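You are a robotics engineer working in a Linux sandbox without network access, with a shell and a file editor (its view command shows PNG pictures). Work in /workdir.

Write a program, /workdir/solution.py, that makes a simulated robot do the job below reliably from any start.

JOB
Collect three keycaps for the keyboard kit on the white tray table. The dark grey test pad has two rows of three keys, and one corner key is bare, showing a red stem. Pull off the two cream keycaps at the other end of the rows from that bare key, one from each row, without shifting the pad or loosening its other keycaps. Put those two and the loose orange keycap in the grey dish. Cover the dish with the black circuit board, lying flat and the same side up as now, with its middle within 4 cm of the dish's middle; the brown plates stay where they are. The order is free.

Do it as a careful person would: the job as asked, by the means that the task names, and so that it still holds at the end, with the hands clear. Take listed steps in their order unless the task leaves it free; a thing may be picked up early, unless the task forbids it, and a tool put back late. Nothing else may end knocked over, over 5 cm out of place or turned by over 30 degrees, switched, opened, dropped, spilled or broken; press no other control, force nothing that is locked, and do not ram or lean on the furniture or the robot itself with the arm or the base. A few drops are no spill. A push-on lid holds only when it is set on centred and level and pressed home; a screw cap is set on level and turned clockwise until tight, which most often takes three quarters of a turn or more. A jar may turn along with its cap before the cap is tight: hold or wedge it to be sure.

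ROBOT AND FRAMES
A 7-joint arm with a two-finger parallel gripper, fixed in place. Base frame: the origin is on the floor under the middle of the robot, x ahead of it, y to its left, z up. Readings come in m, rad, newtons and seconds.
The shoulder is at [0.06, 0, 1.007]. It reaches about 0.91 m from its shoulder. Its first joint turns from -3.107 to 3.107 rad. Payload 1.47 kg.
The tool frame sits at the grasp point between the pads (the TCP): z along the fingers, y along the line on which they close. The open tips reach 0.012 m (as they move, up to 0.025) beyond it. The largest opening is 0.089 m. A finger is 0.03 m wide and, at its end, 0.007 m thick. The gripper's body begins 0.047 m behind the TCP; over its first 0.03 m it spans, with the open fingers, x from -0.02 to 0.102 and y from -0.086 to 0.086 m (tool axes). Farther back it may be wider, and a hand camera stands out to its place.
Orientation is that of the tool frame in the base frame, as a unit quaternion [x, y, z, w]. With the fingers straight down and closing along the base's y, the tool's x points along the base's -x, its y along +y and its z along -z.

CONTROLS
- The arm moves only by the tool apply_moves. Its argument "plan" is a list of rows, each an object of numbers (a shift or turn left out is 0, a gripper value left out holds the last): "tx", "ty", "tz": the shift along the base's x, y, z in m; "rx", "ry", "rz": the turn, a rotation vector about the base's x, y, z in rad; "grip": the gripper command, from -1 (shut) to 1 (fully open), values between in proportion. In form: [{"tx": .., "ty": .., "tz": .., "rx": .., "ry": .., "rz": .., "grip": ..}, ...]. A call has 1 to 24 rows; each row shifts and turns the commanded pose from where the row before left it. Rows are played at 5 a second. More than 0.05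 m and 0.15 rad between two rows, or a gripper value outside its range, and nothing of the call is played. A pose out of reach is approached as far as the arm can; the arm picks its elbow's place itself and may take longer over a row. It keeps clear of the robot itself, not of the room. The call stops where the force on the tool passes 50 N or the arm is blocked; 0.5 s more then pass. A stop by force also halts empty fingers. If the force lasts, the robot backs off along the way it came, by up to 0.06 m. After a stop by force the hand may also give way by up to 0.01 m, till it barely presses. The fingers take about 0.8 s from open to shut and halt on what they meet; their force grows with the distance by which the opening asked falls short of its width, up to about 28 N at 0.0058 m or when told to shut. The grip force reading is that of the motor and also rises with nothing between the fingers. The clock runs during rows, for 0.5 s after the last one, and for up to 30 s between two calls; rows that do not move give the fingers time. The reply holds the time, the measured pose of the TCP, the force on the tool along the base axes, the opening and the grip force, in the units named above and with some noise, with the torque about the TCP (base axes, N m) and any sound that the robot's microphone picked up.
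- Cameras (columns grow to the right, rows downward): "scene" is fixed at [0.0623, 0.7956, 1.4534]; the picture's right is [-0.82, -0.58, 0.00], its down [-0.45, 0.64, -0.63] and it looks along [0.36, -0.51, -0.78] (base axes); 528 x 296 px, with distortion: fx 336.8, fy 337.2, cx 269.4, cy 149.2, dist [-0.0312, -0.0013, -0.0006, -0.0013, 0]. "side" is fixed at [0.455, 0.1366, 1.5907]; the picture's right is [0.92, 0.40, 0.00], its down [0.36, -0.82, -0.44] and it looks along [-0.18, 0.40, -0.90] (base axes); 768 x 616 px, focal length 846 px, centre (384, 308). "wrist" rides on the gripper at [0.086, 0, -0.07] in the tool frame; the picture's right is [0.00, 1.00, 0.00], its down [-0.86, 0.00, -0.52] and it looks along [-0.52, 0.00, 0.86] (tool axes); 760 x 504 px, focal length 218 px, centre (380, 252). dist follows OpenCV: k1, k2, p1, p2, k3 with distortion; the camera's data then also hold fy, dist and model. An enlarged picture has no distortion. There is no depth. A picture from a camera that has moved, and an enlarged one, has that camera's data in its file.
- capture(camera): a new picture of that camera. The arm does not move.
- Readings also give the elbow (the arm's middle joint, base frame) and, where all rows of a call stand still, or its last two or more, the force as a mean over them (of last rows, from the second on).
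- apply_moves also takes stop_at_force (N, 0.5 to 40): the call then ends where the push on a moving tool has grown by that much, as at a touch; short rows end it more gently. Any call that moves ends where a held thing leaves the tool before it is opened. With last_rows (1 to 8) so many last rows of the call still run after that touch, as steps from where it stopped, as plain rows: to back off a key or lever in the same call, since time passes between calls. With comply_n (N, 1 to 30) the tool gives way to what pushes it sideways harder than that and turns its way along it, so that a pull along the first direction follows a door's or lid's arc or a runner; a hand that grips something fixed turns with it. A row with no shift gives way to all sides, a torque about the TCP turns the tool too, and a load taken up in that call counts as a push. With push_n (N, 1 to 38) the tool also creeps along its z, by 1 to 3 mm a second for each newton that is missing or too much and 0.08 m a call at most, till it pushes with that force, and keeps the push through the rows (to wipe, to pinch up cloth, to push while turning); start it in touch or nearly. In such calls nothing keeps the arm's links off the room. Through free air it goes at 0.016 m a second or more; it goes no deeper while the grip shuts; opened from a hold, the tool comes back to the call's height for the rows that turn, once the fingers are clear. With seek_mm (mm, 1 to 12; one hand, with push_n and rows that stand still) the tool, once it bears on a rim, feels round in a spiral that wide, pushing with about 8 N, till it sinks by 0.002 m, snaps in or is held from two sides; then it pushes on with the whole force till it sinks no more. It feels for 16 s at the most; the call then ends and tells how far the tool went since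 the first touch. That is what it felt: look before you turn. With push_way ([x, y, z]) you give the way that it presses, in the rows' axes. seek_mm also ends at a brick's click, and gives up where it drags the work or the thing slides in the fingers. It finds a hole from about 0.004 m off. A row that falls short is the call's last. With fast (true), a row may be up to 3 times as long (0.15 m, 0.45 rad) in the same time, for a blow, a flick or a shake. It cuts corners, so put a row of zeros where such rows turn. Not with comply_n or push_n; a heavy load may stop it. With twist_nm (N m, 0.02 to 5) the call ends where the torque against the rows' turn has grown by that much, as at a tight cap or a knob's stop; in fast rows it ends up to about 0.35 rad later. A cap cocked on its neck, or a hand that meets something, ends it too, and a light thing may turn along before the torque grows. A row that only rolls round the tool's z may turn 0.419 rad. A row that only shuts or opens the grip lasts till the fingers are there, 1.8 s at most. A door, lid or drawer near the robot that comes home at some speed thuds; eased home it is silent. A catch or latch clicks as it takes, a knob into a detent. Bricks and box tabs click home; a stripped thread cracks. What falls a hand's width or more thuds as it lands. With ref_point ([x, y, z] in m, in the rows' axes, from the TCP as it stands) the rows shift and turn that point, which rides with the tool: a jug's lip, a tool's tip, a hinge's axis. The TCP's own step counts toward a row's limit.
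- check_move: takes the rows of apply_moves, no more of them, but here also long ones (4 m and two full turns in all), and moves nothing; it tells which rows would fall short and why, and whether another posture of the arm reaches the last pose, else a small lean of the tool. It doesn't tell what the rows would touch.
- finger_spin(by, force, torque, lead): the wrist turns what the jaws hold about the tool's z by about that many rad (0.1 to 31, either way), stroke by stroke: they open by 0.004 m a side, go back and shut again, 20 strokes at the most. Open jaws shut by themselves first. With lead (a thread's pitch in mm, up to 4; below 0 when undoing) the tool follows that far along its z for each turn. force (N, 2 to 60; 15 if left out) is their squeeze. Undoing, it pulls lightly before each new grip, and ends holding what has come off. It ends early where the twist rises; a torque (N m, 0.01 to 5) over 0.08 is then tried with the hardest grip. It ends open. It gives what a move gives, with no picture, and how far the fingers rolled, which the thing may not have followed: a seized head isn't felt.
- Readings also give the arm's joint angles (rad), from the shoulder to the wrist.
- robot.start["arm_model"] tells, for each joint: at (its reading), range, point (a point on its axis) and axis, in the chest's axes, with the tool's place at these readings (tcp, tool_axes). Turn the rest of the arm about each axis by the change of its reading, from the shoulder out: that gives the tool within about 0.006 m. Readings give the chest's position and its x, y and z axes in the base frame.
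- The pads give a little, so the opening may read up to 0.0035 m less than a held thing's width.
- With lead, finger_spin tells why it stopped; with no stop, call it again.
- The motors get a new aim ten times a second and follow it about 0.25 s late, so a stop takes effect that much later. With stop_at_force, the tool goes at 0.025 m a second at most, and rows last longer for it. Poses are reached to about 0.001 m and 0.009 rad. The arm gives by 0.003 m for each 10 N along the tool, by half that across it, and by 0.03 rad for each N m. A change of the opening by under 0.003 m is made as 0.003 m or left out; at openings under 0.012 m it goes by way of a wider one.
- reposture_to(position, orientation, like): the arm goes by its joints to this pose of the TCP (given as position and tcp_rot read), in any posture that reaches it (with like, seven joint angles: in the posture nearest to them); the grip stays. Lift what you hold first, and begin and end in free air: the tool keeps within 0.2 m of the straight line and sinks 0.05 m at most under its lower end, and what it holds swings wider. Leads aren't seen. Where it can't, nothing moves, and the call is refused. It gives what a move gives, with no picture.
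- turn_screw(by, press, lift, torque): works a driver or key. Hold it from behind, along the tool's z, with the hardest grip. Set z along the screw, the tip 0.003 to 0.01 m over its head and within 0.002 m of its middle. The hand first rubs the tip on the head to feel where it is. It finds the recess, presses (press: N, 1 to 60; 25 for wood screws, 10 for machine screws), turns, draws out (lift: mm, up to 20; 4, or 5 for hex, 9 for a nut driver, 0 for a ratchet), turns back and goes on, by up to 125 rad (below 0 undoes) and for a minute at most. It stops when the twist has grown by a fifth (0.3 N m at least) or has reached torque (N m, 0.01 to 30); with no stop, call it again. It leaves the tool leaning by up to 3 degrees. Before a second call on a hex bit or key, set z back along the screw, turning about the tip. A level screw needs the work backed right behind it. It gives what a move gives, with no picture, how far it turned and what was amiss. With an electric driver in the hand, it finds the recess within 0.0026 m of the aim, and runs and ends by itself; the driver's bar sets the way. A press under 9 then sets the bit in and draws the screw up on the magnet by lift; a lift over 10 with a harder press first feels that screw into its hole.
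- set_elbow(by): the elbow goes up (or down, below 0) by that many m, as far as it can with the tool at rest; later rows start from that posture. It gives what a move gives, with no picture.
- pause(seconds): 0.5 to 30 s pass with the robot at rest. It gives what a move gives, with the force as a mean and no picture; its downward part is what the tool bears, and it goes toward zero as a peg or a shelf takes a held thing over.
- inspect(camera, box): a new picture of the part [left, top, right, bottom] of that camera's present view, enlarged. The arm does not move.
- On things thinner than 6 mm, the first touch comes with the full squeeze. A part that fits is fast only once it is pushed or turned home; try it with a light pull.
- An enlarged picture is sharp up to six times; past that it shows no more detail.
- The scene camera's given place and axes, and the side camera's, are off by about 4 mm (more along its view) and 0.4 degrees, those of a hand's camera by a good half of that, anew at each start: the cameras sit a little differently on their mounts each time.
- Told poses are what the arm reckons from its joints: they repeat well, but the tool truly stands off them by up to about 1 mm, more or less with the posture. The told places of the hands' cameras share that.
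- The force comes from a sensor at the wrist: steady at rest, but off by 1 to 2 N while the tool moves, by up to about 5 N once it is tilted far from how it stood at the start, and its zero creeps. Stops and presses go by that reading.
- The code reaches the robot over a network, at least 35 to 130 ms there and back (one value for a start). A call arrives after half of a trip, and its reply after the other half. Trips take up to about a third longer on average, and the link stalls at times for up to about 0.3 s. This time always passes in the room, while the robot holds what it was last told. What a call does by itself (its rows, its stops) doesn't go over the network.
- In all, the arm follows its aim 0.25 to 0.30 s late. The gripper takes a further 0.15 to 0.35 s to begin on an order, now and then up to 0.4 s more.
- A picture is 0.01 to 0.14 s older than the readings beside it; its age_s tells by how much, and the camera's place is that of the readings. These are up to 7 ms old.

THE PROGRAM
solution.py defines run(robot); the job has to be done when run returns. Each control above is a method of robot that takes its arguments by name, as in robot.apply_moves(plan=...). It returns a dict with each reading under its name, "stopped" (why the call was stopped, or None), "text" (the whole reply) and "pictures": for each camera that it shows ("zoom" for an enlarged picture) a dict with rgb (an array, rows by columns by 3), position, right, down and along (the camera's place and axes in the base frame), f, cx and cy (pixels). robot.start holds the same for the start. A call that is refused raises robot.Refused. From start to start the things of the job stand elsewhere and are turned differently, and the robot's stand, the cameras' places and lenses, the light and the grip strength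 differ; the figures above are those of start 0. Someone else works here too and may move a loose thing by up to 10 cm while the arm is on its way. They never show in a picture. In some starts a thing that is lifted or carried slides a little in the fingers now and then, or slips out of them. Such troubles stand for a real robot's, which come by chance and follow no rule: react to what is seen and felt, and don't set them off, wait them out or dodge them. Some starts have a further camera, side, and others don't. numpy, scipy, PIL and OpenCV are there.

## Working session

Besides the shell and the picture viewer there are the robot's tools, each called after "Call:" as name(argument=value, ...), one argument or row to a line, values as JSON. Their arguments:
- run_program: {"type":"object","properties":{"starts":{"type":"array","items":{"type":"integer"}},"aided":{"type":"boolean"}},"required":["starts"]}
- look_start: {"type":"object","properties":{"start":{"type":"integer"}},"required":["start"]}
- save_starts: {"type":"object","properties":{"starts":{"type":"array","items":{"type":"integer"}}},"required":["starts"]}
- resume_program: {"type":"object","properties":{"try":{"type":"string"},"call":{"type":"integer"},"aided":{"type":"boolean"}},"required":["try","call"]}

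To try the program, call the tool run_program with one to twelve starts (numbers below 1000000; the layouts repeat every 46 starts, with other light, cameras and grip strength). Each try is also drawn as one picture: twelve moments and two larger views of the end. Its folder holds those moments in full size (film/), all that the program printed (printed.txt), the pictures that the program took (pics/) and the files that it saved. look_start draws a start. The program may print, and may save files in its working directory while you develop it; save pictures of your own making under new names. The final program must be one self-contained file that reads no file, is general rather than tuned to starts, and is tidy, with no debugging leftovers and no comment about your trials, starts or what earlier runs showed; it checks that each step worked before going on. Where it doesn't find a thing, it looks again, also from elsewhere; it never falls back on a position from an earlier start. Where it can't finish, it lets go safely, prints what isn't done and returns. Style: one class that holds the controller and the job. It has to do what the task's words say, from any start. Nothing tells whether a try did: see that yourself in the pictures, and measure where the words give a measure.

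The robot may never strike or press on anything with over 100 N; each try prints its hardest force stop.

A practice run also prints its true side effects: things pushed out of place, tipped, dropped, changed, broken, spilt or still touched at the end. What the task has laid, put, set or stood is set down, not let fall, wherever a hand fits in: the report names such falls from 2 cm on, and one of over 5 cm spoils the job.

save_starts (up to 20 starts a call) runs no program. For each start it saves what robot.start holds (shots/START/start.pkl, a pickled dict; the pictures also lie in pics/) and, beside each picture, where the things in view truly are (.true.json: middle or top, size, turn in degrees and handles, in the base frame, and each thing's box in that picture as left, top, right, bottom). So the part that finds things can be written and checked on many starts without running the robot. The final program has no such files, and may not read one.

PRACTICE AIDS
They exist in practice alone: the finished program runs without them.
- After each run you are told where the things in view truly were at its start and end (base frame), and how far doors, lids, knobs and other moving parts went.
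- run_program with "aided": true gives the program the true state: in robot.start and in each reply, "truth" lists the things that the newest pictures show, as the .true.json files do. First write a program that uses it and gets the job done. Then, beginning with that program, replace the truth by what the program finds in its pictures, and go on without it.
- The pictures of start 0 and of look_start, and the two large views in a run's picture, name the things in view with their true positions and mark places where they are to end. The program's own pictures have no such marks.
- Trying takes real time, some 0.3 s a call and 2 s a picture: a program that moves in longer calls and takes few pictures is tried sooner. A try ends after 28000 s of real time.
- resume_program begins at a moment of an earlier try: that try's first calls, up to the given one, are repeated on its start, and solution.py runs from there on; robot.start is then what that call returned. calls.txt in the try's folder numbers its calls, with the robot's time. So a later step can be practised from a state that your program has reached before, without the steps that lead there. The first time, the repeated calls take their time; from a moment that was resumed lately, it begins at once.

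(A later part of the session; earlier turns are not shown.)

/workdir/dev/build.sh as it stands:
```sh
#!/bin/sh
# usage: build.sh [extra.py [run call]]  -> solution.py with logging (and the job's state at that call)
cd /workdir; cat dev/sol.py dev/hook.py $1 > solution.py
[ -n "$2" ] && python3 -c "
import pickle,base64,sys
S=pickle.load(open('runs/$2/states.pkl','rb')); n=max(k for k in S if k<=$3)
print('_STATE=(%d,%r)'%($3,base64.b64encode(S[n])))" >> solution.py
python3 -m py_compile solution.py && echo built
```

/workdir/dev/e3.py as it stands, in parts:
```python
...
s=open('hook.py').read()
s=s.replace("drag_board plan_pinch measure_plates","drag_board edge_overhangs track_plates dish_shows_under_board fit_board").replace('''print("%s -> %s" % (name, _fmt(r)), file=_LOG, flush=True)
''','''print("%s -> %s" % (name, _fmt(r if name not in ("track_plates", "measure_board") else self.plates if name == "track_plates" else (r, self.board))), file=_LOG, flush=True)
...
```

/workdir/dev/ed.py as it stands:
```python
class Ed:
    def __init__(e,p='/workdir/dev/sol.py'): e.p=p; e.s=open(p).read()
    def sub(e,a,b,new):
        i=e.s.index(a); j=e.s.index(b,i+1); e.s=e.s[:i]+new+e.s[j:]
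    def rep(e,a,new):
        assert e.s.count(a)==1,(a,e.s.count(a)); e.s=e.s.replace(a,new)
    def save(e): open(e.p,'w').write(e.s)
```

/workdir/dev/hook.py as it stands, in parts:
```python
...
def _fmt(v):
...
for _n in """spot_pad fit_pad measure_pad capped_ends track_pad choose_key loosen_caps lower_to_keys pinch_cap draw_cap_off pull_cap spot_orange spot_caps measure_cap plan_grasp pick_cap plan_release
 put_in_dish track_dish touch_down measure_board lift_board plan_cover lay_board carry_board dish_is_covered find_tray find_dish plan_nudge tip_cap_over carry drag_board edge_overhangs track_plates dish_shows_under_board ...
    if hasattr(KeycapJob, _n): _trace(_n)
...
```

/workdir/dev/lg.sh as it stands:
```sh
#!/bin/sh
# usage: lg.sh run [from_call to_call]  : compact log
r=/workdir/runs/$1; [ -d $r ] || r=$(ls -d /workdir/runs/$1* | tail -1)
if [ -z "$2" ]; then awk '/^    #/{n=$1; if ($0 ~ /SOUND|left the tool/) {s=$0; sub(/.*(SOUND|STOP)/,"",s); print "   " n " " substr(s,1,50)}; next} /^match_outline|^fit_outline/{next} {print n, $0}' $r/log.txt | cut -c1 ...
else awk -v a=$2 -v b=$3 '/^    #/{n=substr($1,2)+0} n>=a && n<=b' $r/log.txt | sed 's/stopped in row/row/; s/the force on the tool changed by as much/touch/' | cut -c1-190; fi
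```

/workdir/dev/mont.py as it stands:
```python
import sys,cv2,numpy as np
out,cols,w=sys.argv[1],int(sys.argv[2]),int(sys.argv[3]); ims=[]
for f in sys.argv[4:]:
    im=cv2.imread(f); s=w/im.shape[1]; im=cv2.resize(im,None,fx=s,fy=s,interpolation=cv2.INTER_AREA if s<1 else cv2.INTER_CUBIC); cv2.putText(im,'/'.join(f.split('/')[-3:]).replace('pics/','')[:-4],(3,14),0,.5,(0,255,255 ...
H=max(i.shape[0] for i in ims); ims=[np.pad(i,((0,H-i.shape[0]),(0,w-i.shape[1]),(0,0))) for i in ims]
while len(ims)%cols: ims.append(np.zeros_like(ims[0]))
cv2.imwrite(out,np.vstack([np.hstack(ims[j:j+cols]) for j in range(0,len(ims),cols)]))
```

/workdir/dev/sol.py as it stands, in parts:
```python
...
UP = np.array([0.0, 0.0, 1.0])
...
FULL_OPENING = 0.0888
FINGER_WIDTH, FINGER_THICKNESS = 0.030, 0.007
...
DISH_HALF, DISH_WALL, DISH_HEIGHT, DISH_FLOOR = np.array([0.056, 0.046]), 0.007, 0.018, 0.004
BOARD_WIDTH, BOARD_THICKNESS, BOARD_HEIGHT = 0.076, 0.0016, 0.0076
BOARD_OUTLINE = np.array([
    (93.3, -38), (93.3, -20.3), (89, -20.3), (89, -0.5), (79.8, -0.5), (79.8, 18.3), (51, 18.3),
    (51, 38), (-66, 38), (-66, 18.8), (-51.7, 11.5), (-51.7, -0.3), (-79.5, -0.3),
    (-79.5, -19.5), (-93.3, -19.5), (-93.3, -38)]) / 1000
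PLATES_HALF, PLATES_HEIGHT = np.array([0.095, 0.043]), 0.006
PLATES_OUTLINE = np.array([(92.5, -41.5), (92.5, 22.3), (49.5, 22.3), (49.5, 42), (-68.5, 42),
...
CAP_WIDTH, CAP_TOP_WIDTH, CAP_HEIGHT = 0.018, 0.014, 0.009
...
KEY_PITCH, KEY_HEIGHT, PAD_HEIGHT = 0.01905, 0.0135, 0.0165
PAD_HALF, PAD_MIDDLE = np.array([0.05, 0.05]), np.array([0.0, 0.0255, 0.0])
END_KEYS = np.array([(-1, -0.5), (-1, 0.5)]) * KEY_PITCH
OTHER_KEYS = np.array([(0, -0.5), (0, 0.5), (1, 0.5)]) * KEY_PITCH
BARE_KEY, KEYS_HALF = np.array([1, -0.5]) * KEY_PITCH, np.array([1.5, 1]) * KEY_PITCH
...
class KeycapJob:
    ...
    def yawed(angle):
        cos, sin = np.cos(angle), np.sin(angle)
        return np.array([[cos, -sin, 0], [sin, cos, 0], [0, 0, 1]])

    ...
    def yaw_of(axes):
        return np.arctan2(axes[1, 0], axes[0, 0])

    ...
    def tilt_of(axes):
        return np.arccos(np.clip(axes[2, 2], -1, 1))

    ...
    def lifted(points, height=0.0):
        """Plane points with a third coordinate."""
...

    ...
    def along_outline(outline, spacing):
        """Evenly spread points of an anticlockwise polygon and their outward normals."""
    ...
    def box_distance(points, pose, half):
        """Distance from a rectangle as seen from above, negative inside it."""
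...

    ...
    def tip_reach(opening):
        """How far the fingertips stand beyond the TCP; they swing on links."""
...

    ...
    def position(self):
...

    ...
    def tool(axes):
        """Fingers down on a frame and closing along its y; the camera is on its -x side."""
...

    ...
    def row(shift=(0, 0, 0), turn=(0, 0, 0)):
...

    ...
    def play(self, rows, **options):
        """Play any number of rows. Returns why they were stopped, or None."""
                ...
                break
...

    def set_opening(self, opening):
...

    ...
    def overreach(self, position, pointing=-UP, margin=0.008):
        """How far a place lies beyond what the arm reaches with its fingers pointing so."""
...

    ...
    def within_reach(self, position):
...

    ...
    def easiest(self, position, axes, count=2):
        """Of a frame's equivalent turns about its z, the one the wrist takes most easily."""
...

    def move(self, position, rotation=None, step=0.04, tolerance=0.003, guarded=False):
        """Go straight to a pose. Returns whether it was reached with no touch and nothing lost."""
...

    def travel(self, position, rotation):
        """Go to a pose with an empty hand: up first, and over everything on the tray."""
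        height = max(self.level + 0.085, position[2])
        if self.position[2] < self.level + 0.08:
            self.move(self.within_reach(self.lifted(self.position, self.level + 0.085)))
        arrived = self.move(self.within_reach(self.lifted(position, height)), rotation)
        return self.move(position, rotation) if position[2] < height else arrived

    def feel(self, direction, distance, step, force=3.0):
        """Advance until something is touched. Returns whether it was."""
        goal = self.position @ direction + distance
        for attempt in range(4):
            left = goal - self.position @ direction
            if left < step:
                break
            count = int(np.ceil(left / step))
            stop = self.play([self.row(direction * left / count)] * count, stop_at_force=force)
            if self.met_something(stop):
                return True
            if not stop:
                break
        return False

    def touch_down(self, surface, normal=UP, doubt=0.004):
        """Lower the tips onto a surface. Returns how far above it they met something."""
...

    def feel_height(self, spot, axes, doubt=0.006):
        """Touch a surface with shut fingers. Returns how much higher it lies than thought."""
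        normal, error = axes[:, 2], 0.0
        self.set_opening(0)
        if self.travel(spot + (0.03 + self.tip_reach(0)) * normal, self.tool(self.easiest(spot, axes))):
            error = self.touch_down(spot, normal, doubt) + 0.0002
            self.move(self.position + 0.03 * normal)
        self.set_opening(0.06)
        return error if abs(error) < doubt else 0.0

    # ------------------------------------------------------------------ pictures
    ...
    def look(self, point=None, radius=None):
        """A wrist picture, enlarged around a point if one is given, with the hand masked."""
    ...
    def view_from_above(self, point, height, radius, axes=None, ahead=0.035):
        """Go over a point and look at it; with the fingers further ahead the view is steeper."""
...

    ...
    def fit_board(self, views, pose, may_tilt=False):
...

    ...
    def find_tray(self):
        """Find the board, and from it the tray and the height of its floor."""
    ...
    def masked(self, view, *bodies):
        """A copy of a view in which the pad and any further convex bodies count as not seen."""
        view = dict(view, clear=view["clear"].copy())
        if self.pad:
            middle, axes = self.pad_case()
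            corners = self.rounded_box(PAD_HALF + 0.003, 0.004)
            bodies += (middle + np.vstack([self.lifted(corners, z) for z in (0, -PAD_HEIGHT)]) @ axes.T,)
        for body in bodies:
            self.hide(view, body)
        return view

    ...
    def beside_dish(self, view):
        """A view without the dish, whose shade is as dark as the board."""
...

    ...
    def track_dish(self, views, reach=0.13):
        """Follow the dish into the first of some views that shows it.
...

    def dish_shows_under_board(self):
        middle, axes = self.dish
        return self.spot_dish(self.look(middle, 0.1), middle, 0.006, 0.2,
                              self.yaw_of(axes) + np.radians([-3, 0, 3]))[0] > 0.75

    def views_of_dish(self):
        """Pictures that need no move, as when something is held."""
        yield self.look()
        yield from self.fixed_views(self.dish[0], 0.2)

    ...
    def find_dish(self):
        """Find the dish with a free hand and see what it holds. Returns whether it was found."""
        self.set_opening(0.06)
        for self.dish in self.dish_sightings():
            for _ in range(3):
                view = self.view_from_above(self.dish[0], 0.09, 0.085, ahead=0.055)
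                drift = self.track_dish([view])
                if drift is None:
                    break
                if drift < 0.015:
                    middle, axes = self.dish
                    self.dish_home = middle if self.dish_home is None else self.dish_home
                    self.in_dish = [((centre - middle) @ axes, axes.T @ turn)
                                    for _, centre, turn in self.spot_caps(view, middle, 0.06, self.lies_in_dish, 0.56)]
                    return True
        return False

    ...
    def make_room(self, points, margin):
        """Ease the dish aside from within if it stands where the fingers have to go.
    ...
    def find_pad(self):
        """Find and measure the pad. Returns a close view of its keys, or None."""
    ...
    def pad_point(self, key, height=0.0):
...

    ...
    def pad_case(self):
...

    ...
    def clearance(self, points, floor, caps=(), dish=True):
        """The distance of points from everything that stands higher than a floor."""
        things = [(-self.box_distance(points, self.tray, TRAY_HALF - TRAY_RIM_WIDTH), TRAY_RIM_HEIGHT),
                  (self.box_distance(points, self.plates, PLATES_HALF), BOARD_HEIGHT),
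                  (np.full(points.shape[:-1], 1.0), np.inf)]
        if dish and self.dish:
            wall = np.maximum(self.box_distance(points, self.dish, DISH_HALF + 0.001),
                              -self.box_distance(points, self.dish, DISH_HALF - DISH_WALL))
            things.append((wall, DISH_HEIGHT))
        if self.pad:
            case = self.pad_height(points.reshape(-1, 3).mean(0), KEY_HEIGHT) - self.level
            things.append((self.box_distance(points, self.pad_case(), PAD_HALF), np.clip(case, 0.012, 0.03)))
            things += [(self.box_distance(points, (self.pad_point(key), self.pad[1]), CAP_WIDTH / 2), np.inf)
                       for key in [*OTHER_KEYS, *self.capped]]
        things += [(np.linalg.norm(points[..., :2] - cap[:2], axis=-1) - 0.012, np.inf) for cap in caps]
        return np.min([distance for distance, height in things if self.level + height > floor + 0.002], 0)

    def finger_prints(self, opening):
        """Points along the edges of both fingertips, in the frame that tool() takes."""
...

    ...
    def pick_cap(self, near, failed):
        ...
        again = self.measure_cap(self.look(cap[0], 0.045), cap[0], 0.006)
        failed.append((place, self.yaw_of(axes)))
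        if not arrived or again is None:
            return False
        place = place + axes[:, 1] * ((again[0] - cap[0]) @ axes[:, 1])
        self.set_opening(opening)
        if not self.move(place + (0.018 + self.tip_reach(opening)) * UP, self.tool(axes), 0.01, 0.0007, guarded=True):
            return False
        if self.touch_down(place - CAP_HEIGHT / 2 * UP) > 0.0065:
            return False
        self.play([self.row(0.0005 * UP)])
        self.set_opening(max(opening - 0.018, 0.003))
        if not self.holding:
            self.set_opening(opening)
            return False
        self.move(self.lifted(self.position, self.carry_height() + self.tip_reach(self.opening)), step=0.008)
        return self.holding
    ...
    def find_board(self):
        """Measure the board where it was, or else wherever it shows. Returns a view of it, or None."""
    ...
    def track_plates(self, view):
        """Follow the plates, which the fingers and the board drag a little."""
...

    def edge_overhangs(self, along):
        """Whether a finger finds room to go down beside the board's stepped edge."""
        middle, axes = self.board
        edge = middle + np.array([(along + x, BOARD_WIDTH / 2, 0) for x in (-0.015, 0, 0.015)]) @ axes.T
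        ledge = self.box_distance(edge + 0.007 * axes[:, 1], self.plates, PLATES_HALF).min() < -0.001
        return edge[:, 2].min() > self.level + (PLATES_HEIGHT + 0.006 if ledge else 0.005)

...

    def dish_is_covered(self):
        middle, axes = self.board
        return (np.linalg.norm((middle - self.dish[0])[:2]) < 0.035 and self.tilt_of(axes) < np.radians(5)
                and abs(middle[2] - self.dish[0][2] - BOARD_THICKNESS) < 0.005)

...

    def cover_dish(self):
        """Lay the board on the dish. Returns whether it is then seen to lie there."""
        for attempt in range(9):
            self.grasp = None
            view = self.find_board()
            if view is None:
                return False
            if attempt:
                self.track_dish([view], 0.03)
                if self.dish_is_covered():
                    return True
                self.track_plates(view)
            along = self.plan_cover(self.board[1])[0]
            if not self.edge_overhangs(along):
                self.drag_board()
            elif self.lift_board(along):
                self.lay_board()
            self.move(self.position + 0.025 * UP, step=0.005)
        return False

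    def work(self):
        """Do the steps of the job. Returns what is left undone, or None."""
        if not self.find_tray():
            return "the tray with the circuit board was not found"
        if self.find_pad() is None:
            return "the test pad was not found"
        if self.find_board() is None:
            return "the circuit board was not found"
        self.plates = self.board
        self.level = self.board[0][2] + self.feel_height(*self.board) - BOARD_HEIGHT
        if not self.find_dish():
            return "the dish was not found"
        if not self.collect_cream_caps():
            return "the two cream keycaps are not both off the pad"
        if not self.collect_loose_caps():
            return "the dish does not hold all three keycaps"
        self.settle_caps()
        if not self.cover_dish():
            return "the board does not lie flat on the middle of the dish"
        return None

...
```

```bash
cd /workdir/dev; python3 - <<'E'
from ed import Ed
e=Ed()
# --- hand opens only once it is up
e.sub('    def travel(self','    def feel(self','''    def travel(self, position, rotation, opening=0.06):
        """Go to a pose with an empty hand: up first, then set the fingers, and over everything."""
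        height = max(self.level + 0.085, position[2])
        if self.position[2] < self.level + 0.08:
            self.move(self.within_reach(self.lifted(self.position, self.level + 0.085)))
        if opening != self.asked:
            self.set_opening(opening)
        arrived = self.move(self.within_reach(self.lifted(position, height)), rotation)
        return self.move(position, rotation) if position[2] < height else arrived

''')
e.rep('''        self.set_opening(0)
        if self.travel(spot + (0.03 + self.tip_reach(0)) * normal, self.tool(self.easiest(spot, axes))):''','''        if self.travel(spot + (0.03 + self.tip_reach(0)) * normal, self.tool(self.easiest(spot, axes)), 0):''')
e.rep('''            self.move(self.position + 0.03 * normal)
        self.set_opening(0.06)
''','''            self.move(self.position + 0.03 * normal)
''')
e.rep('''        self.set_opening(0.06)
        for self.dish in''','''        for self.dish in''')
e.rep('''        self.set_opening(0)
        if (self.travel(start + 0.015 * UP, self.tool(self.easiest(start, axes)))''','''        if (self.travel(start + 0.015 * UP, self.tool(self.easiest(start, axes)), 0)''')
e.rep('''        self.set_opening(0.06)
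        if self.pad:
            view''','''        if self.pad:
            view''')
e.rep('''        self.set_opening(0.06)
        view = self.view_from_above(near, 0.07, 0.05, ahead=0.06)
''','''        if self.box_distance(near, self.pad_case(), PAD_HALF) < 0.02 and self.find_pad() is None:
            return False
        view = self.view_from_above(near, 0.07, 0.05, ahead=0.06)
''')
e.rep('''        self.set_opening(0)
        if (self.travel(start + 0.012 * UP, self.tool(self.easiest(start, axes)))''','''        if (self.travel(start + 0.012 * UP, self.tool(self.easiest(start, axes)), 0)''')
e.rep("place - CAP_HEIGHT / 2 * UP) > 0.0065:","place - CAP_HEIGHT / 2 * UP) > 0.008:")
e.rep('''            things += [(self.box_distance(points, (self.pad_point(key), self.pad[1]), CAP_WIDTH / 2), np.inf)
                       for key in [*OTHER_KEYS, *self.capped]]
''','''            for keys, width, height in (([*OTHER_KEYS, *self.capped], CAP_WIDTH, KEY_HEIGHT),
                                        ([BARE_KEY, *END_KEYS], SWITCH_WIDTH, SWITCH_HEIGHT)):
                things += [(self.box_distance(points, (self.pad_point(key), self.pad[1]), width / 2), case + height)
                           for key in keys]
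''')
e.rep('''PAD_HALF, PAD_MIDDLE =''','''SWITCH_WIDTH, SWITCH_HEIGHT = 0.0156, 0.0055
PAD_HALF, PAD_MIDDLE =''')
e.rep('''PLATES_HALF, PLATES_HEIGHT''','''# Places where the board can be pinched: how far along it, and how wide it is there.
BOARD_GRIPS = ([(along, BOARD_WIDTH) for along in np.arange(-0.045, 0.036, 0.004)]
               + [(along, 0.0563) for along in (0.069, 0.073, 0.077)]
               + [(along, 0.0377) for along in (-0.07, -0.074, -0.078)])
PLATES_HALF, PLATES_HEIGHT''')
e.sub('    def dish_shows_under_board','    def views_of_dish','')
e.sub('    def edge_overhangs','    def dish_is_covered','''    def finger_room(self, pose, along, width, side, gaps, depth):
        """The clearance of a fingertip by one of the board's edges, so far under the board's face."""
        edge = width * (side > 0) - BOARD_WIDTH / 2
        prints = pose[0] + np.array([(along + x, edge + side * gap, -depth) for gap in gaps
                                     for x in np.linspace(-0.5, 0.5, 5) * FINGER_WIDTH]) @ pose[1].T
        floor = prints[:, 2].min()
        return self.clearance(prints, floor).min() if floor > self.level else -0.01

    def plan_pinch(self, failed):
        """Where to pinch the board, and on which side a finger has room to go down past it.

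        A finger that only stands beside the board holds the straight edge and the lower steps, but
        it rides over the blunt edge of the highest step.
        """
        best = (np.inf,)
        for along, width in BOARD_GRIPS:
            blocked = sum(max(0.002 - self.finger_room(self.board, along, width, side, (0, 0.007, 0.014), 0), 0)
                          for side in (1, -1))
            side = 1 if width == BOARD_WIDTH else -1
            deep = self.finger_room(self.board, along, width, side, (0.0094, 0.0164), 0.0046) > 0.0025
            cost = (abs(along - 0.003) + 100 * blocked + (0 if deep else 1 if side > 0 else 0.03)
                    + self.plan_cover(self.board[1], along, width)[0]
                    + 20 * max(self.overreach(self.board[0] + along * self.board[1][:, 0] + 0.04 * UP), 0)
                    + sum(0.05 for tried in failed if tried == width))
            if cost < best[0]:
                best = (cost, along, width, side * deep)
        return best[1:]

    def lift_board(self, along, width, side):
        """Pinch the board by its long edges and lift it. Returns whether it is held.

        The hand leans a little towards the given side, so that the finger there takes the edge with
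        its whole face while the other one comes down on what the board lies on.
        """
        middle, axes = self.board
        if self.tilt_of(axes) < np.radians(2):
            axes = self.yawed(self.yaw_of(axes))
        lengthwise, across, normal = axes.T
        spot = middle + along * lengthwise + (width - BOARD_WIDTH) / 2 * across
        opening, lean = FULL_OPENING + width - BOARD_WIDTH, np.radians(2) * side
        lies_low = middle[2] < self.level + BOARD_HEIGHT + 0.002
        if lies_low and self.make_room(spot + 0.003 * side * across + self.finger_prints(opening) @ axes.T, 0.003):
            return False
        rotation = self.tool(self.easiest(spot, axes))
        if not self.travel(spot + (0.025 + self.tip_reach(0.06)) * normal, rotation):
            return False
        view = self.look()
        agreement, pose = self.fit_board([self.beside_dish(view)], (middle, axes))
        if agreement < 0.5 or np.linalg.norm((pose[0] - middle)[:2]) > 0.004:
            return False
        self.track_dish([view])
        if lies_low and side > 0:
            self.move(spot + (0.008 + self.tip_reach(0.06)) * normal, rotation, step=0.01)
            error = self.touch_down(spot, normal)
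            self.play([self.row(0.004 * normal)])
            if abs(error) > 0.0045:
                return False
            middle, spot = middle + error * normal, spot + error * normal
        rotation = Rotation.from_rotvec(-lean * lengthwise) * rotation
        # The fingertips sink as they shut.
        depth = 0.0052 - self.tip_reach(width) + self.tip_reach(opening)
        tips = spot + 0.003 * side * across - (depth + opening / 2 * abs(lean)) * normal
        self.set_opening(opening)
        self.move(tips + (depth + 0.0045) * normal - self.tip_reach(opening) * rotation.apply(UP),
                  rotation, 0.003, 0.0006, guarded=True)
        if (self.feel(-normal, (self.tips - tips) @ normal, 0.0008)
                and (self.tips - tips) @ normal > depth - 0.0005):
            return False
        self.set_opening(width - 0.008)
        middle = middle + ((self.tips - spot) @ across) * across
        self.grasp = (self.rotation.inv().apply(middle - self.position), self.rotation.inv().as_matrix() @ axes,
                      along, width)
        if self.holds_board():
            rise = max(self.level + DISH_HEIGHT + 0.008 - self.tips[2], 0.006)
            self.play([self.row(rise * part * UP) for part in (0.15, 0.25, 0.3, 0.3)])
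        elif self.holding:
            self.set_opening(opening)
        return self.holds_board()

    def holds_board(self):
        return abs(self.opening - self.grasp[3]) < 0.003

    def held_board(self):
        return self.position + self.rotation.apply(self.grasp[0]), self.rotation.as_matrix() @ self.grasp[1]

    def plan_cover(self, axes, along, width):
        """The cost and the pose of the best way to lay a board that is gripped so on the dish."""
        middle, frame = self.dish
        frame = frame @ self.yawed(np.pi * (frame[:, 0] @ axes[:, 0] < 0))
        points = self.lifted(self.along_outline(BOARD_OUTLINE, 0.01)[0]) @ frame.T
        best = (np.inf,)
        for shift in np.arange(-0.021, 0.022, 0.003):
            place = middle + shift * frame[:, 0] - 0.005 * frame[:, 1]
            room = self.clearance(place + points, self.level + DISH_HEIGHT).min()
            cost = (abs(shift) + 10 * max(0.004 - room, 0)
                    + 20 * max(self.overreach(place + along * frame[:, 0] + 0.025 * UP), 0))
            if width < BOARD_WIDTH:
                cost += 2 * max(0.003 - self.finger_room((place, frame), along, width, -1, (0, 0.007), 0.005), 0)
            if cost < best[0]:
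                best = (cost, (place, frame))
        return best

    def carry_board(self, place, frame):
        """Move the held board, level and just above the rim. Returns whether it is still held."""
        height = self.level + DISH_HEIGHT + 0.008 + self.tip_reach(self.opening)
        self.move(self.lifted(self.position, height),
                  Rotation.from_matrix(self.yawed(self.yaw_of(self.held_board()[1])) @ self.grasp[1].T), step=0.005)
        if self.holds_board():
            rotation = Rotation.from_matrix(frame @ self.grasp[1].T)
            self.move(self.lifted(place - rotation.apply(self.grasp[0]), height), rotation, step=0.02)
        self.board = self.held_board()
        return self.holds_board()

    def lay_board(self):
        """Set the held board down on the dish; if the dish is not under it, back on the plates."""
        self.board = self.held_board()
        for _ in range(3):
            self.track_dish(self.views_of_dish())
            if not self.carry_board(*self.plan_cover(self.board[1], *self.grasp[2:])[1]):
                return
            if ((self.track_dish([self.look()]) or 0) < 0.012
                    and self.feel(-UP, self.board[0][2] - self.level - DISH_HEIGHT + 0.004, 0.0012)):
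                break
        else:
            if self.carry_board(*self.plates):
                self.feel(-UP, self.board[0][2] - self.level, 0.0015)
        self.board = self.held_board()
        if self.holds_board():
            self.set_opening(self.grasp[3] + 0.006)

''')
e.sub('    def cover_dish','    def work','''    def cover_dish(self):
        """Lay the board on the dish. Returns whether it is then seen to lie there."""
        failed = []
        for attempt in range(9):
            view = self.find_board()
            if view is None:
                return False
            if attempt:
                if self.track_dish([view]) is None and self.board[0][2] < self.level + BOARD_HEIGHT + 0.002:
                    self.find_dish()
                if self.dish_is_covered():
                    return True
                self.track_plates(view)
            pinch = self.plan_pinch(failed)
            if self.lift_board(*pinch):
                failed = []
                self.lay_board()
            else:
                failed.append(pinch[1])
            self.move(self.position + 0.025 * UP, step=0.005)
        return False

''')
e.save()
s=open('hook.py').read().replace("drag_board edge_overhangs","plan_pinch").replace(" plan_cover "," ")
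open('hook.py','w').write(s)
E
cat > x7.py <<'E'
def T(job, n): return job.robot.T[n]
def show(job, tag): print(tag, "B", T(job, "black circuit board"), "P", T(job, "brown stepped plate")[0][:2], "D", T(job, "grey test dish")[0][:2])
def shed(job, s, t=0.0, yaw=0):
    m, a = job.plates
    job.carry_board(m - s * a[:, 1] + t * a[:, 0], job.yawed(job.yaw_of(a) + np.radians(yaw)))
    job.set_opening(min(job.opening + 0.012, 0.0888)); job.move(job.position + 0.03 * UP)
    show(job, "shed %d" % (s * 1000))
def regrip(job, failed=(), tries=3):
    failed = list(failed)
    for _ in range(tries):
        view = job.find_board(); job.track_dish([view]); job.track_plates(view)
        pinch = job.plan_pinch(failed)
        ok = job.lift_board(*pinch)
        job.look(); show(job, "  %s %s" % (_fmt(pinch), ok))
        if ok: return True
        failed.append(pinch[1]); job.move(job.position + 0.025 * UP, step=0.005)
def prelude(job):
    job.find_tray(); job.find_pad(); job.find_board(); job.plates = job.board
    job.level = job.board[0][2] + job.feel_height(*job.board) - BOARD_HEIGHT
    job.find_dish(); regrip(job)
    print("held at call", job.robot.n)
E
cat x7.py > x6.py; cat >> x6.py <<'E'
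def _main(job):
    prelude(job)
    for s in (0.01, 0.028, 0.042, 0.06, 0.075):
        shed(job, s)
        if not regrip(job): return
    shed(job, 0.05)
    print(job.cover_dish()); show(job, "end")
E
cd ..; sh dev/build.sh dev/x6.py
```

```text
built
```

Call:
run_program(
  starts=[4,14],
  aided=true,
)

```text
start 4: the program ran to its end; ended at 242 s after 186 calls; force stops 0; side effects: none; picture: runs/057_start4/film.png
truly, at the start (base frame, m): keycap four middle [0.551, 0.415, 0.765], turned 0.0 degrees; test dish top [0.455, 0.5, 0.744], turned -90.0 degrees; keycap one middle [0.551, 0.434, 0.765], turned 0.0 degrees; orange keycap middle [0.473, 0.375, 0.744], turned -29.0 degrees; black circuit board middle [0.337, 0.518, 0.747], turned -90.0 degrees; grey test dish middle [0.455, 0.5, 0.749], turned -90.0 degrees; six-key test pad middle [0.57, 0.45, 0.751], turned 0.0 degrees; kitchen scale middle [0.07, 0.38, 0.749], turned -90.0 degrees; kitchen scale tare button middle [-0.016, 0.325, 0.759], slid to -0.0 (shut 0.0, open 0.002); brown stepped plate middle [0.336, 0.516, 0.744], turned -90.0 degrees; brown stepped plate middle [0.336, 0.516, 0.741], turned -90.0 degrees; black probe middle [0.057, 0.576, 0.745], turned 0.0 degrees; red probe middle [0.057, 0.621, 0.745], turned -1.0 degrees; audio jack middle [0.293, 0.657, 0.743], turned -97.0 degrees; reset switch middle [0.285, 0.665, 0.743], turned -114.0 degrees; narrow red and cream diode strip middle [0.334, 0.655, 0.742], turned -177.0 degrees
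truly, at the end (base frame, m): keycap four middle [0.551, 0.415, 0.765], turned 0.0 degrees; test dish top [0.456, 0.499, 0.744], turned -91.0 degrees; keycap one middle [0.551, 0.434, 0.765], turned 0.0 degrees; orange keycap middle [0.473, 0.375, 0.744], turned -29.0 degrees; black circuit board middle [0.459, 0.507, 0.759], turned -93.0 degrees; grey test dish middle [0.456, 0.499, 0.749], turned -91.0 degrees; six-key test pad middle [0.57, 0.45, 0.751], turned 0.0 degrees; brown stepped plate middle [0.35, 0.519, 0.744], turned -91.0 degrees; brown stepped plate middle [0.35, 0.519, 0.741], turned -91.0 degrees; six-key test pad cord middle [0.58, 0.535, 0.766]; six-key test pad plug middle [0.57, 0.6, 0.761], turned 0.0 degrees; narrow red and cream diode strip middle [0.334, 0.655, 0.742], turned -177.0 degrees; keycap two middle [0.57, 0.434, 0.765], turned 0.0 degrees; keycap five middle [0.57, 0.415, 0.765], turned 0.0 degrees; curved light strip middle [0.381, 0.7, 0.741], turned -99.0 degrees; wide clear parts bag middle [0.336, 0.683, 0.743]
truly, parts that move: kitchen scale tare button slides from 0 (shut) to 2 (open) mm: -0 at the start, -0 to -0 on the way, -0 at the end; test key six slides from 0 (shut) to 4 (open) mm: -0 at the start, -0 to -0 on the way, -0 at the end
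  (0.0030,0.0760,1) True B ([0.335, 0.517, 0.765], -90.0, 1) P [0.342, 0.518] D [0.455, 0.5]
held at call 57
shed 10 B ([0.348, 0.519, 0.747], -90.0, 0) P [0.342, 0.518] D [0.455, 0.5]
  (0.0690,0.0563,-1) True B ([0.351, 0.519, 0.765], -90.0, 0) P [0.346, 0.519] D [0.455, 0.5]
shed 28 B ([0.372, 0.523, 0.753], -89.0, 9) P [0.346, 0.519] D [0.455, 0.5]
  (0.0690,0.0563,-1) True B ([0.375, 0.522, 0.768], -90.0, 9) P [0.35, 0.519] D [0.455, 0.5]
shed 42 B ([0.387, 0.522, 0.755], -91.0, 11) P [0.35, 0.519] D [0.455, 0.5]
  (0.0690,0.0563,-1) True B ([0.391, 0.52, 0.769], -92.0, 12) P [0.35, 0.519] D [0.455, 0.5]
shed 60 B ([0.412, 0.521, 0.759], -92.0, 0) P [0.35, 0.519] D [0.455, 0.5]
  (0.0030,0.0760,1) True B ([0.41, 0.521, 0.771], -91.0, 0) P [0.35, 0.519] D [0.455, 0.5]
shed 75 B ([0.426, 0.522, 0.759], -91.0, 0) P [0.35, 0.519] D [0.455, 0.5]
  (0.0030,0.0760,1) True B ([0.424, 0.522, 0.77], -91.0, 0) P [0.35, 0.519] D [0.455, 0.5]
shed 50 B ([0.402, 0.521, 0.757], -92.0, 15) P [0.35, 0.519] D [0.455, 0.5]
True
end B ([0.459, 0.507, 0.759], -93.0, 1) P [0.35, 0.519] D [0.455, 0.5]
pad+ lift+ lift+ lift+ lift+ lift+ lift+ lift+ lay
t=242 calls=186 level=0.7402

start 14: the program ran to its end; ended at 215 s after 152 calls; force stops 0; side effects: none; picture: runs/057_start14/film.png
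truly, at the start (base frame, m): keycap four middle [0.451, 0.415, 0.765], turned 0.0 degrees; test dish top [0.372, 0.582, 0.744], turned -88.0 degrees; keycap one middle [0.451, 0.434, 0.765], turned 0.0 degrees; orange keycap middle [0.37, 0.375, 0.744], turned -143.0 degrees; black circuit board middle [0.236, 0.518, 0.747], turned -90.0 degrees; grey test dish middle [0.372, 0.582, 0.749], turned -88.0 degrees; six-key test pad middle [0.47, 0.45, 0.751], turned 0.0 degrees; brown stepped plate middle [0.236, 0.516, 0.744], turned -90.0 degrees; brown stepped plate middle [0.236, 0.516, 0.741], turned -90.0 degrees; keycap two middle [0.47, 0.434, 0.765], turned 0.0 degrees; narrow red and cream diode strip middle [0.234, 0.655, 0.742], turned -177.0 degrees; keycap five middle [0.47, 0.415, 0.765], turned 0.0 degrees; audio jack middle [0.193, 0.657, 0.743], turned -97.0 degrees; six-key test pad cord middle [0.48, 0.535, 0.766]; keycap three middle [0.489, 0.434, 0.765], turned 0.0 degrees; reset switch middle [0.185, 0.665, 0.743], turned -114.0 degrees
truly, at the end (base frame, m): keycap four middle [0.451, 0.415, 0.765], turned 0.0 degrees; test dish top [0.388, 0.586, 0.744], turned -85.0 degrees; keycap one middle [0.451, 0.434, 0.765], turned 0.0 degrees; orange keycap middle [0.37, 0.375, 0.744], turned -143.0 degrees; black circuit board middle [0.302, 0.525, 0.745], turned -87.0 degrees; grey test dish middle [0.388, 0.586, 0.749], turned -85.0 degrees; six-key test pad middle [0.47, 0.45, 0.751], turned 0.0 degrees; brown stepped plate middle [0.242, 0.518, 0.744], turned -87.0 degrees; brown stepped plate middle [0.242, 0.518, 0.741], turned -87.0 degrees; narrow red and cream diode strip middle [0.234, 0.655, 0.742], turned -177.0 degrees; audio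 jack middle [0.193, 0.657, 0.743], turned -97.0 degrees; wide clear parts bag middle [0.236, 0.683, 0.743]; curved light strip middle [0.28, 0.7, 0.741], turned -99.0 degrees; reset switch middle [0.185, 0.665, 0.743], turned -114.0 degrees; square grey pouch middle [0.24, 0.698, 0.746], turned -84.0 degrees; 13-pin gold header middle [0.222, 0.696, 0.742], turned 6.0 degrees
truly, parts that move: test key six slides from 0 (shut) to 4 (open) mm: -0 at the start, -0 to -0 on the way, -0 at the end
  (0.0030,0.0760,1) True B ([0.233, 0.517, 0.764], -90.0, 1) P [0.239, 0.518] D [0.372, 0.582]
held at call 59
shed 10 B ([0.246, 0.519, 0.747], -90.0, 0) P [0.239, 0.518] D [0.372, 0.582]
  (-0.0700,0.0377,-1) True B ([0.249, 0.52, 0.765], -90.0, 0) P [0.243, 0.519] D [0.372, 0.582]
shed 28 B ([0.269, 0.523, 0.747], -92.0, 0) P [0.243, 0.519] D [0.372, 0.582]
  (-0.0700,0.0377,-1) True B ([0.271, 0.524, 0.765], -92.0, 0) P [0.246, 0.518] D [0.372, 0.582]
shed 42 B ([0.291, 0.523, 0.746], -83.0, 7) P [0.246, 0.518] D [0.372, 0.582]
  (0.0690,0.0563,0) False B ([0.291, 0.523, 0.746], -83.0, 7) P [0.246, 0.518] D [0.383, 0.583]
  (0.0350,0.0760,1) False B ([0.291, 0.523, 0.746], -83.0, 7) P [0.246, 0.518] D [0.388, 0.584]
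  (0.0190,0.0760,1) False B ([0.302, 0.525, 0.745], -87.0, 6) P [0.243, 0.518] D [0.388, 0.586]
pad+ lift+ lift+ lift+ nudge+ lift- lift- lift-
t=215 calls=152 level=0.7401
```

```bash
cd /workdir; sh dev/lg.sh 057_start14 | tail -42; sh dev/lg.sh 057_start14 126 152 | grep -v "^[a-z]"; ls runs/057_start14/pics/*.png | tail -14
```

```text
#80 carry_board -> True
#81       TRUTH black circuit board ([0.269, 0.523, 0.747], -92.0, 0)
#87 measure_board -> (view,([0.2681, 0.522, 0.7469],A(90.9,tilt 0.8)))
#87 track_dish -> 0.0032
#87 track_plates -> ([0.2404, 0.5182, 0.7461],A(94.4,tilt 0.0))
#87 plan_pinch -> (-0.0700,0.0377,-1)
#90 track_dish -> None
#94       TRUTH black circuit board ([0.272, 0.524, 0.747], -92.0, 0)
#94       TRUTH brown stepped plate ([0.246, 0.518, 0.744], -86.0, 0)
#95       TRUTH black circuit board ([0.271, 0.524, 0.765], -92.0, 0)
#95 lift_board -> True
#97       TRUTH black circuit board ([0.284, 0.524, 0.767], -88.0, 0)
#97 carry_board -> True
#98       TRUTH black circuit board ([0.291, 0.523, 0.746], -83.0, 7)
#104 measure_board -> (view,([0.2903, 0.5212, 0.7471],A(99.2,tilt 8.1)))
#104 track_dish -> 0.0032
#104 track_plates -> ([0.2434, 0.5192, 0.7461],A(95.4,tilt 0.0))
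#104 plan_pinch -> (0.0690,0.0563,0)
#104 plan_nudge -> (0.0100,A(-87.0,tilt 0.0))
#109       TRUTH grey test dish ([0.383, 0.583, 0.749], -87.0, 0)
#115 track_dish -> 0.0075
#115 spot_caps -> ()
#115 find_dish -> True
#115 lift_board -> False
#121 measure_board -> (view,([0.2902, 0.521, 0.7469],A(99.2,tilt 7.8)))
#121 track_dish -> 0.0015
#121 track_plates -> ([0.2434, 0.5182, 0.7461],A(95.4,tilt 0.0))
#121 plan_pinch -> (0.0350,0.0760,1)
#124 track_dish -> 0.0015
#127 touch_down -> 0.0003
#129       TRUTH grey test dish ([0.388, 0.584, 0.749], -86.0, 0)
#131 lift_board -> False
#139 measure_board -> (view,([0.2902, 0.521, 0.7472],A(99.1,tilt 7.9)))
#139 track_dish -> 0.0051
#139 track_plates -> ([0.2434, 0.5192, 0.7461],A(95.4,tilt 0.0))
#139 plan_pinch -> (0.0190,0.0760,1)
#142 track_dish -> 0.0032
#145       TRUTH brown stepped plate ([0.243, 0.518, 0.744], -86.0, 0)
#145 touch_down -> 0.0000
#146       TRUTH black circuit board ([0.302, 0.525, 0.745], -87.0, 6)
#148       TRUTH grey test dish ([0.388, 0.586, 0.749], -85.0, 0)
#149 lift_board -> False
    #126 apply3 t181 p[0.2884, 0.5562, 0.7713] F[-0.2, 0.0, 0.2] M[-0.01, -0.04, 0.0] w0.0605 g0 j7 2.17
    #127 apply16 t184 p[0.2873, 0.5563, 0.7681] F[-0.4, -0.1, 0.9] M[-0.01, -0.04, 0.0] w0.0605 g0 j7 2.17 STOP row 11: touch 
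    #128 apply1 t184 p[0.2871, 0.5561, 0.7714] F[-0.3, 0.1, -0.1] M[-0.02, -0.04, 0.0] w0.0605 g0 j7 2.17
    #129 apply2 t186 p[0.2878, 0.556, 0.7718] F[-0.27, 0.03, 0.03] M[0.0, -0.05, 0.01] w0.0886 g0 j7 2.17
      TRUTH grey test dish ([0.388, 0.584, 0.749], -86.0, 0)
    #130 apply5 t188 p[0.2857, 0.5564, 0.7686] F[-0.5, 0.0, 0.8] M[-0.02, -0.09, 0.01] w0.0886 g0 j7 2.18 STOP row 5: touch a
    #131 apply14 t189 p[0.2859, 0.5569, 0.7683] F[-0.4, 0.0, 0.9] M[0.0, -0.07, 0.01] w0.0886 g0 j7 2.19 STOP row 5: touch a
    #132 capture {'camera': 'wrist'}
    #133 apply7 t191 p[0.2856, 0.5564, 0.7938] F[-0.6, -0.2, -0.2] M[0.02, -0.08, 0.0] w0.0886 g0 j7 2.21
    #134 apply2 t192 p[0.2863, 0.5563, 0.8249] F[-0.4, -0.2, -0.3] M[0.02, -0.05, 0.0] w0.0886 g0 j7 2.23
    #135 apply2 t194 p[0.2865, 0.5562, 0.8249] F[-0.27, -0.16, -0.12] M[0.02, -0.03, 0.0] w0.0605 g0 j7 2.23
    #136 apply3 t196 p[0.3261, 0.547, 0.8675] F[-0.4, -0.1, 0.0] M[0.01, -0.06, 0.0] w0.0605 g0 j7 2.24
    #137 inspect {'camera': 'wrist', 'box': [270, 0, 588, 310]}
    #138 apply3 t197 p[0.2466, 0.5339, 0.866] F[-0.4, 0.0, -0.1] M[0.0, -0.05, 0.01] w0.0605 g0 j7 2.35
    #139 inspect {'camera': 'wrist', 'box': [173, 0, 488, 311]}
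    #140 apply3 t199 p[0.2944, 0.5407, 0.8243] F[-0.3, -0.2, 0.2] M[0.02, -0.06, -0.02] w0.0605 g0 j7 2.19
    #141 apply2 t200 p[0.2931, 0.5409, 0.7929] F[-0.4, 0.0, 0.0] M[0.0, -0.05, 0.0] w0.0605 g0 j7 2.17
    #142 capture {'camera': 'wrist'}
    #143 apply3 t202 p[0.2909, 0.5391, 0.7763] F[-0.3, 0.1, 0.0] M[-0.01, -0.04, 0.01] w0.0605 g0 j7 2.16
    #144 apply3 t203 p[0.2901, 0.5397, 0.7719] F[-0.4, 0.0, 0.1] M[0.0, -0.06, 0.0] w0.0605 g0 j7 2.16
    #145 apply16 t206 p[0.2898, 0.5401, 0.7679] F[-0.6, -0.3, 0.9] M[0.0, -0.07, -0.02] w0.0605 g0 j7 2.16 STOP row 11: touch 
      TRUTH brown stepped plate ([0.243, 0.518, 0.744], -86.0, 0)
    #146 apply1 t207 p[0.2895, 0.5398, 0.7717] F[-0.4, -0.1, 0.0] M[0.0, -0.05, -0.01] w0.0605 g0 j7 2.16
      TRUTH black circuit board ([0.302, 0.525, 0.745], -87.0, 6)
    #147 apply2 t208 p[0.2896, 0.5399, 0.7719] F[-0.33, -0.13, -0.14] M[0.02, -0.04, -0.01] w0.0886 g0 j7 2.16
    #148 apply5 t210 p[0.2891, 0.5404, 0.7694] F[-0.5, -0.2, 0.8] M[0.01, -0.12, 0.0] w0.0886 g0 j7 2.17 STOP row 4: touch a
      TRUTH grey test dish ([0.388, 0.586, 0.749], -85.0, 0)
    #149 apply16 t212 p[0.2889, 0.5405, 0.7684] F[-0.5, -0.1, 0.7] M[0.02, -0.07, 0.01] w0.0886 g0 j7 2.17 STOP row 6: touch a
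    #150 capture {'camera': 'wrist'}
    #151 apply7 t214 p[0.2893, 0.5399, 0.794] F[-0.3, -0.1, -0.2] M[0.0, -0.04, 0.01] w0.0886 g0 j7 2.19
    #152 apply2 t215 p[0.2887, 0.5403, 0.7934] F[-0.2, 0.2, 0.0] M[-0.03, -0.03, 0.0] w0.0886 g0 j7 2.20
runs/057_start14/pics/110_wrist.png
runs/057_start14/pics/118_wrist.png
runs/057_start14/pics/125_zoom.png
runs/057_start14/pics/127_zoom.png
runs/057_start14/pics/140_zoom.png
runs/057_start14/pics/141_wrist.png
runs/057_start14/pics/144_zoom.png
runs/057_start14/pics/147_zoom.png
runs/057_start14/pics/150_wrist.png
runs/057_start14/pics/159_wrist.png
runs/057_start14/pics/165_zoom.png
runs/057_start14/pics/167_zoom.png
runs/057_start14/pics/170_wrist.png
runs/057_start14/pics/179_wrist.png
```

```bash
cd /workdir; python3 dev/mont.py /tmp/m.png 2 640 runs/057_start14/pics/125_zoom.png runs/057_start14/pics/127_zoom.png runs/057_start14/pics/159_wrist.png runs/057_start14/pics/179_wrist.png
```

```text
(no output)
```

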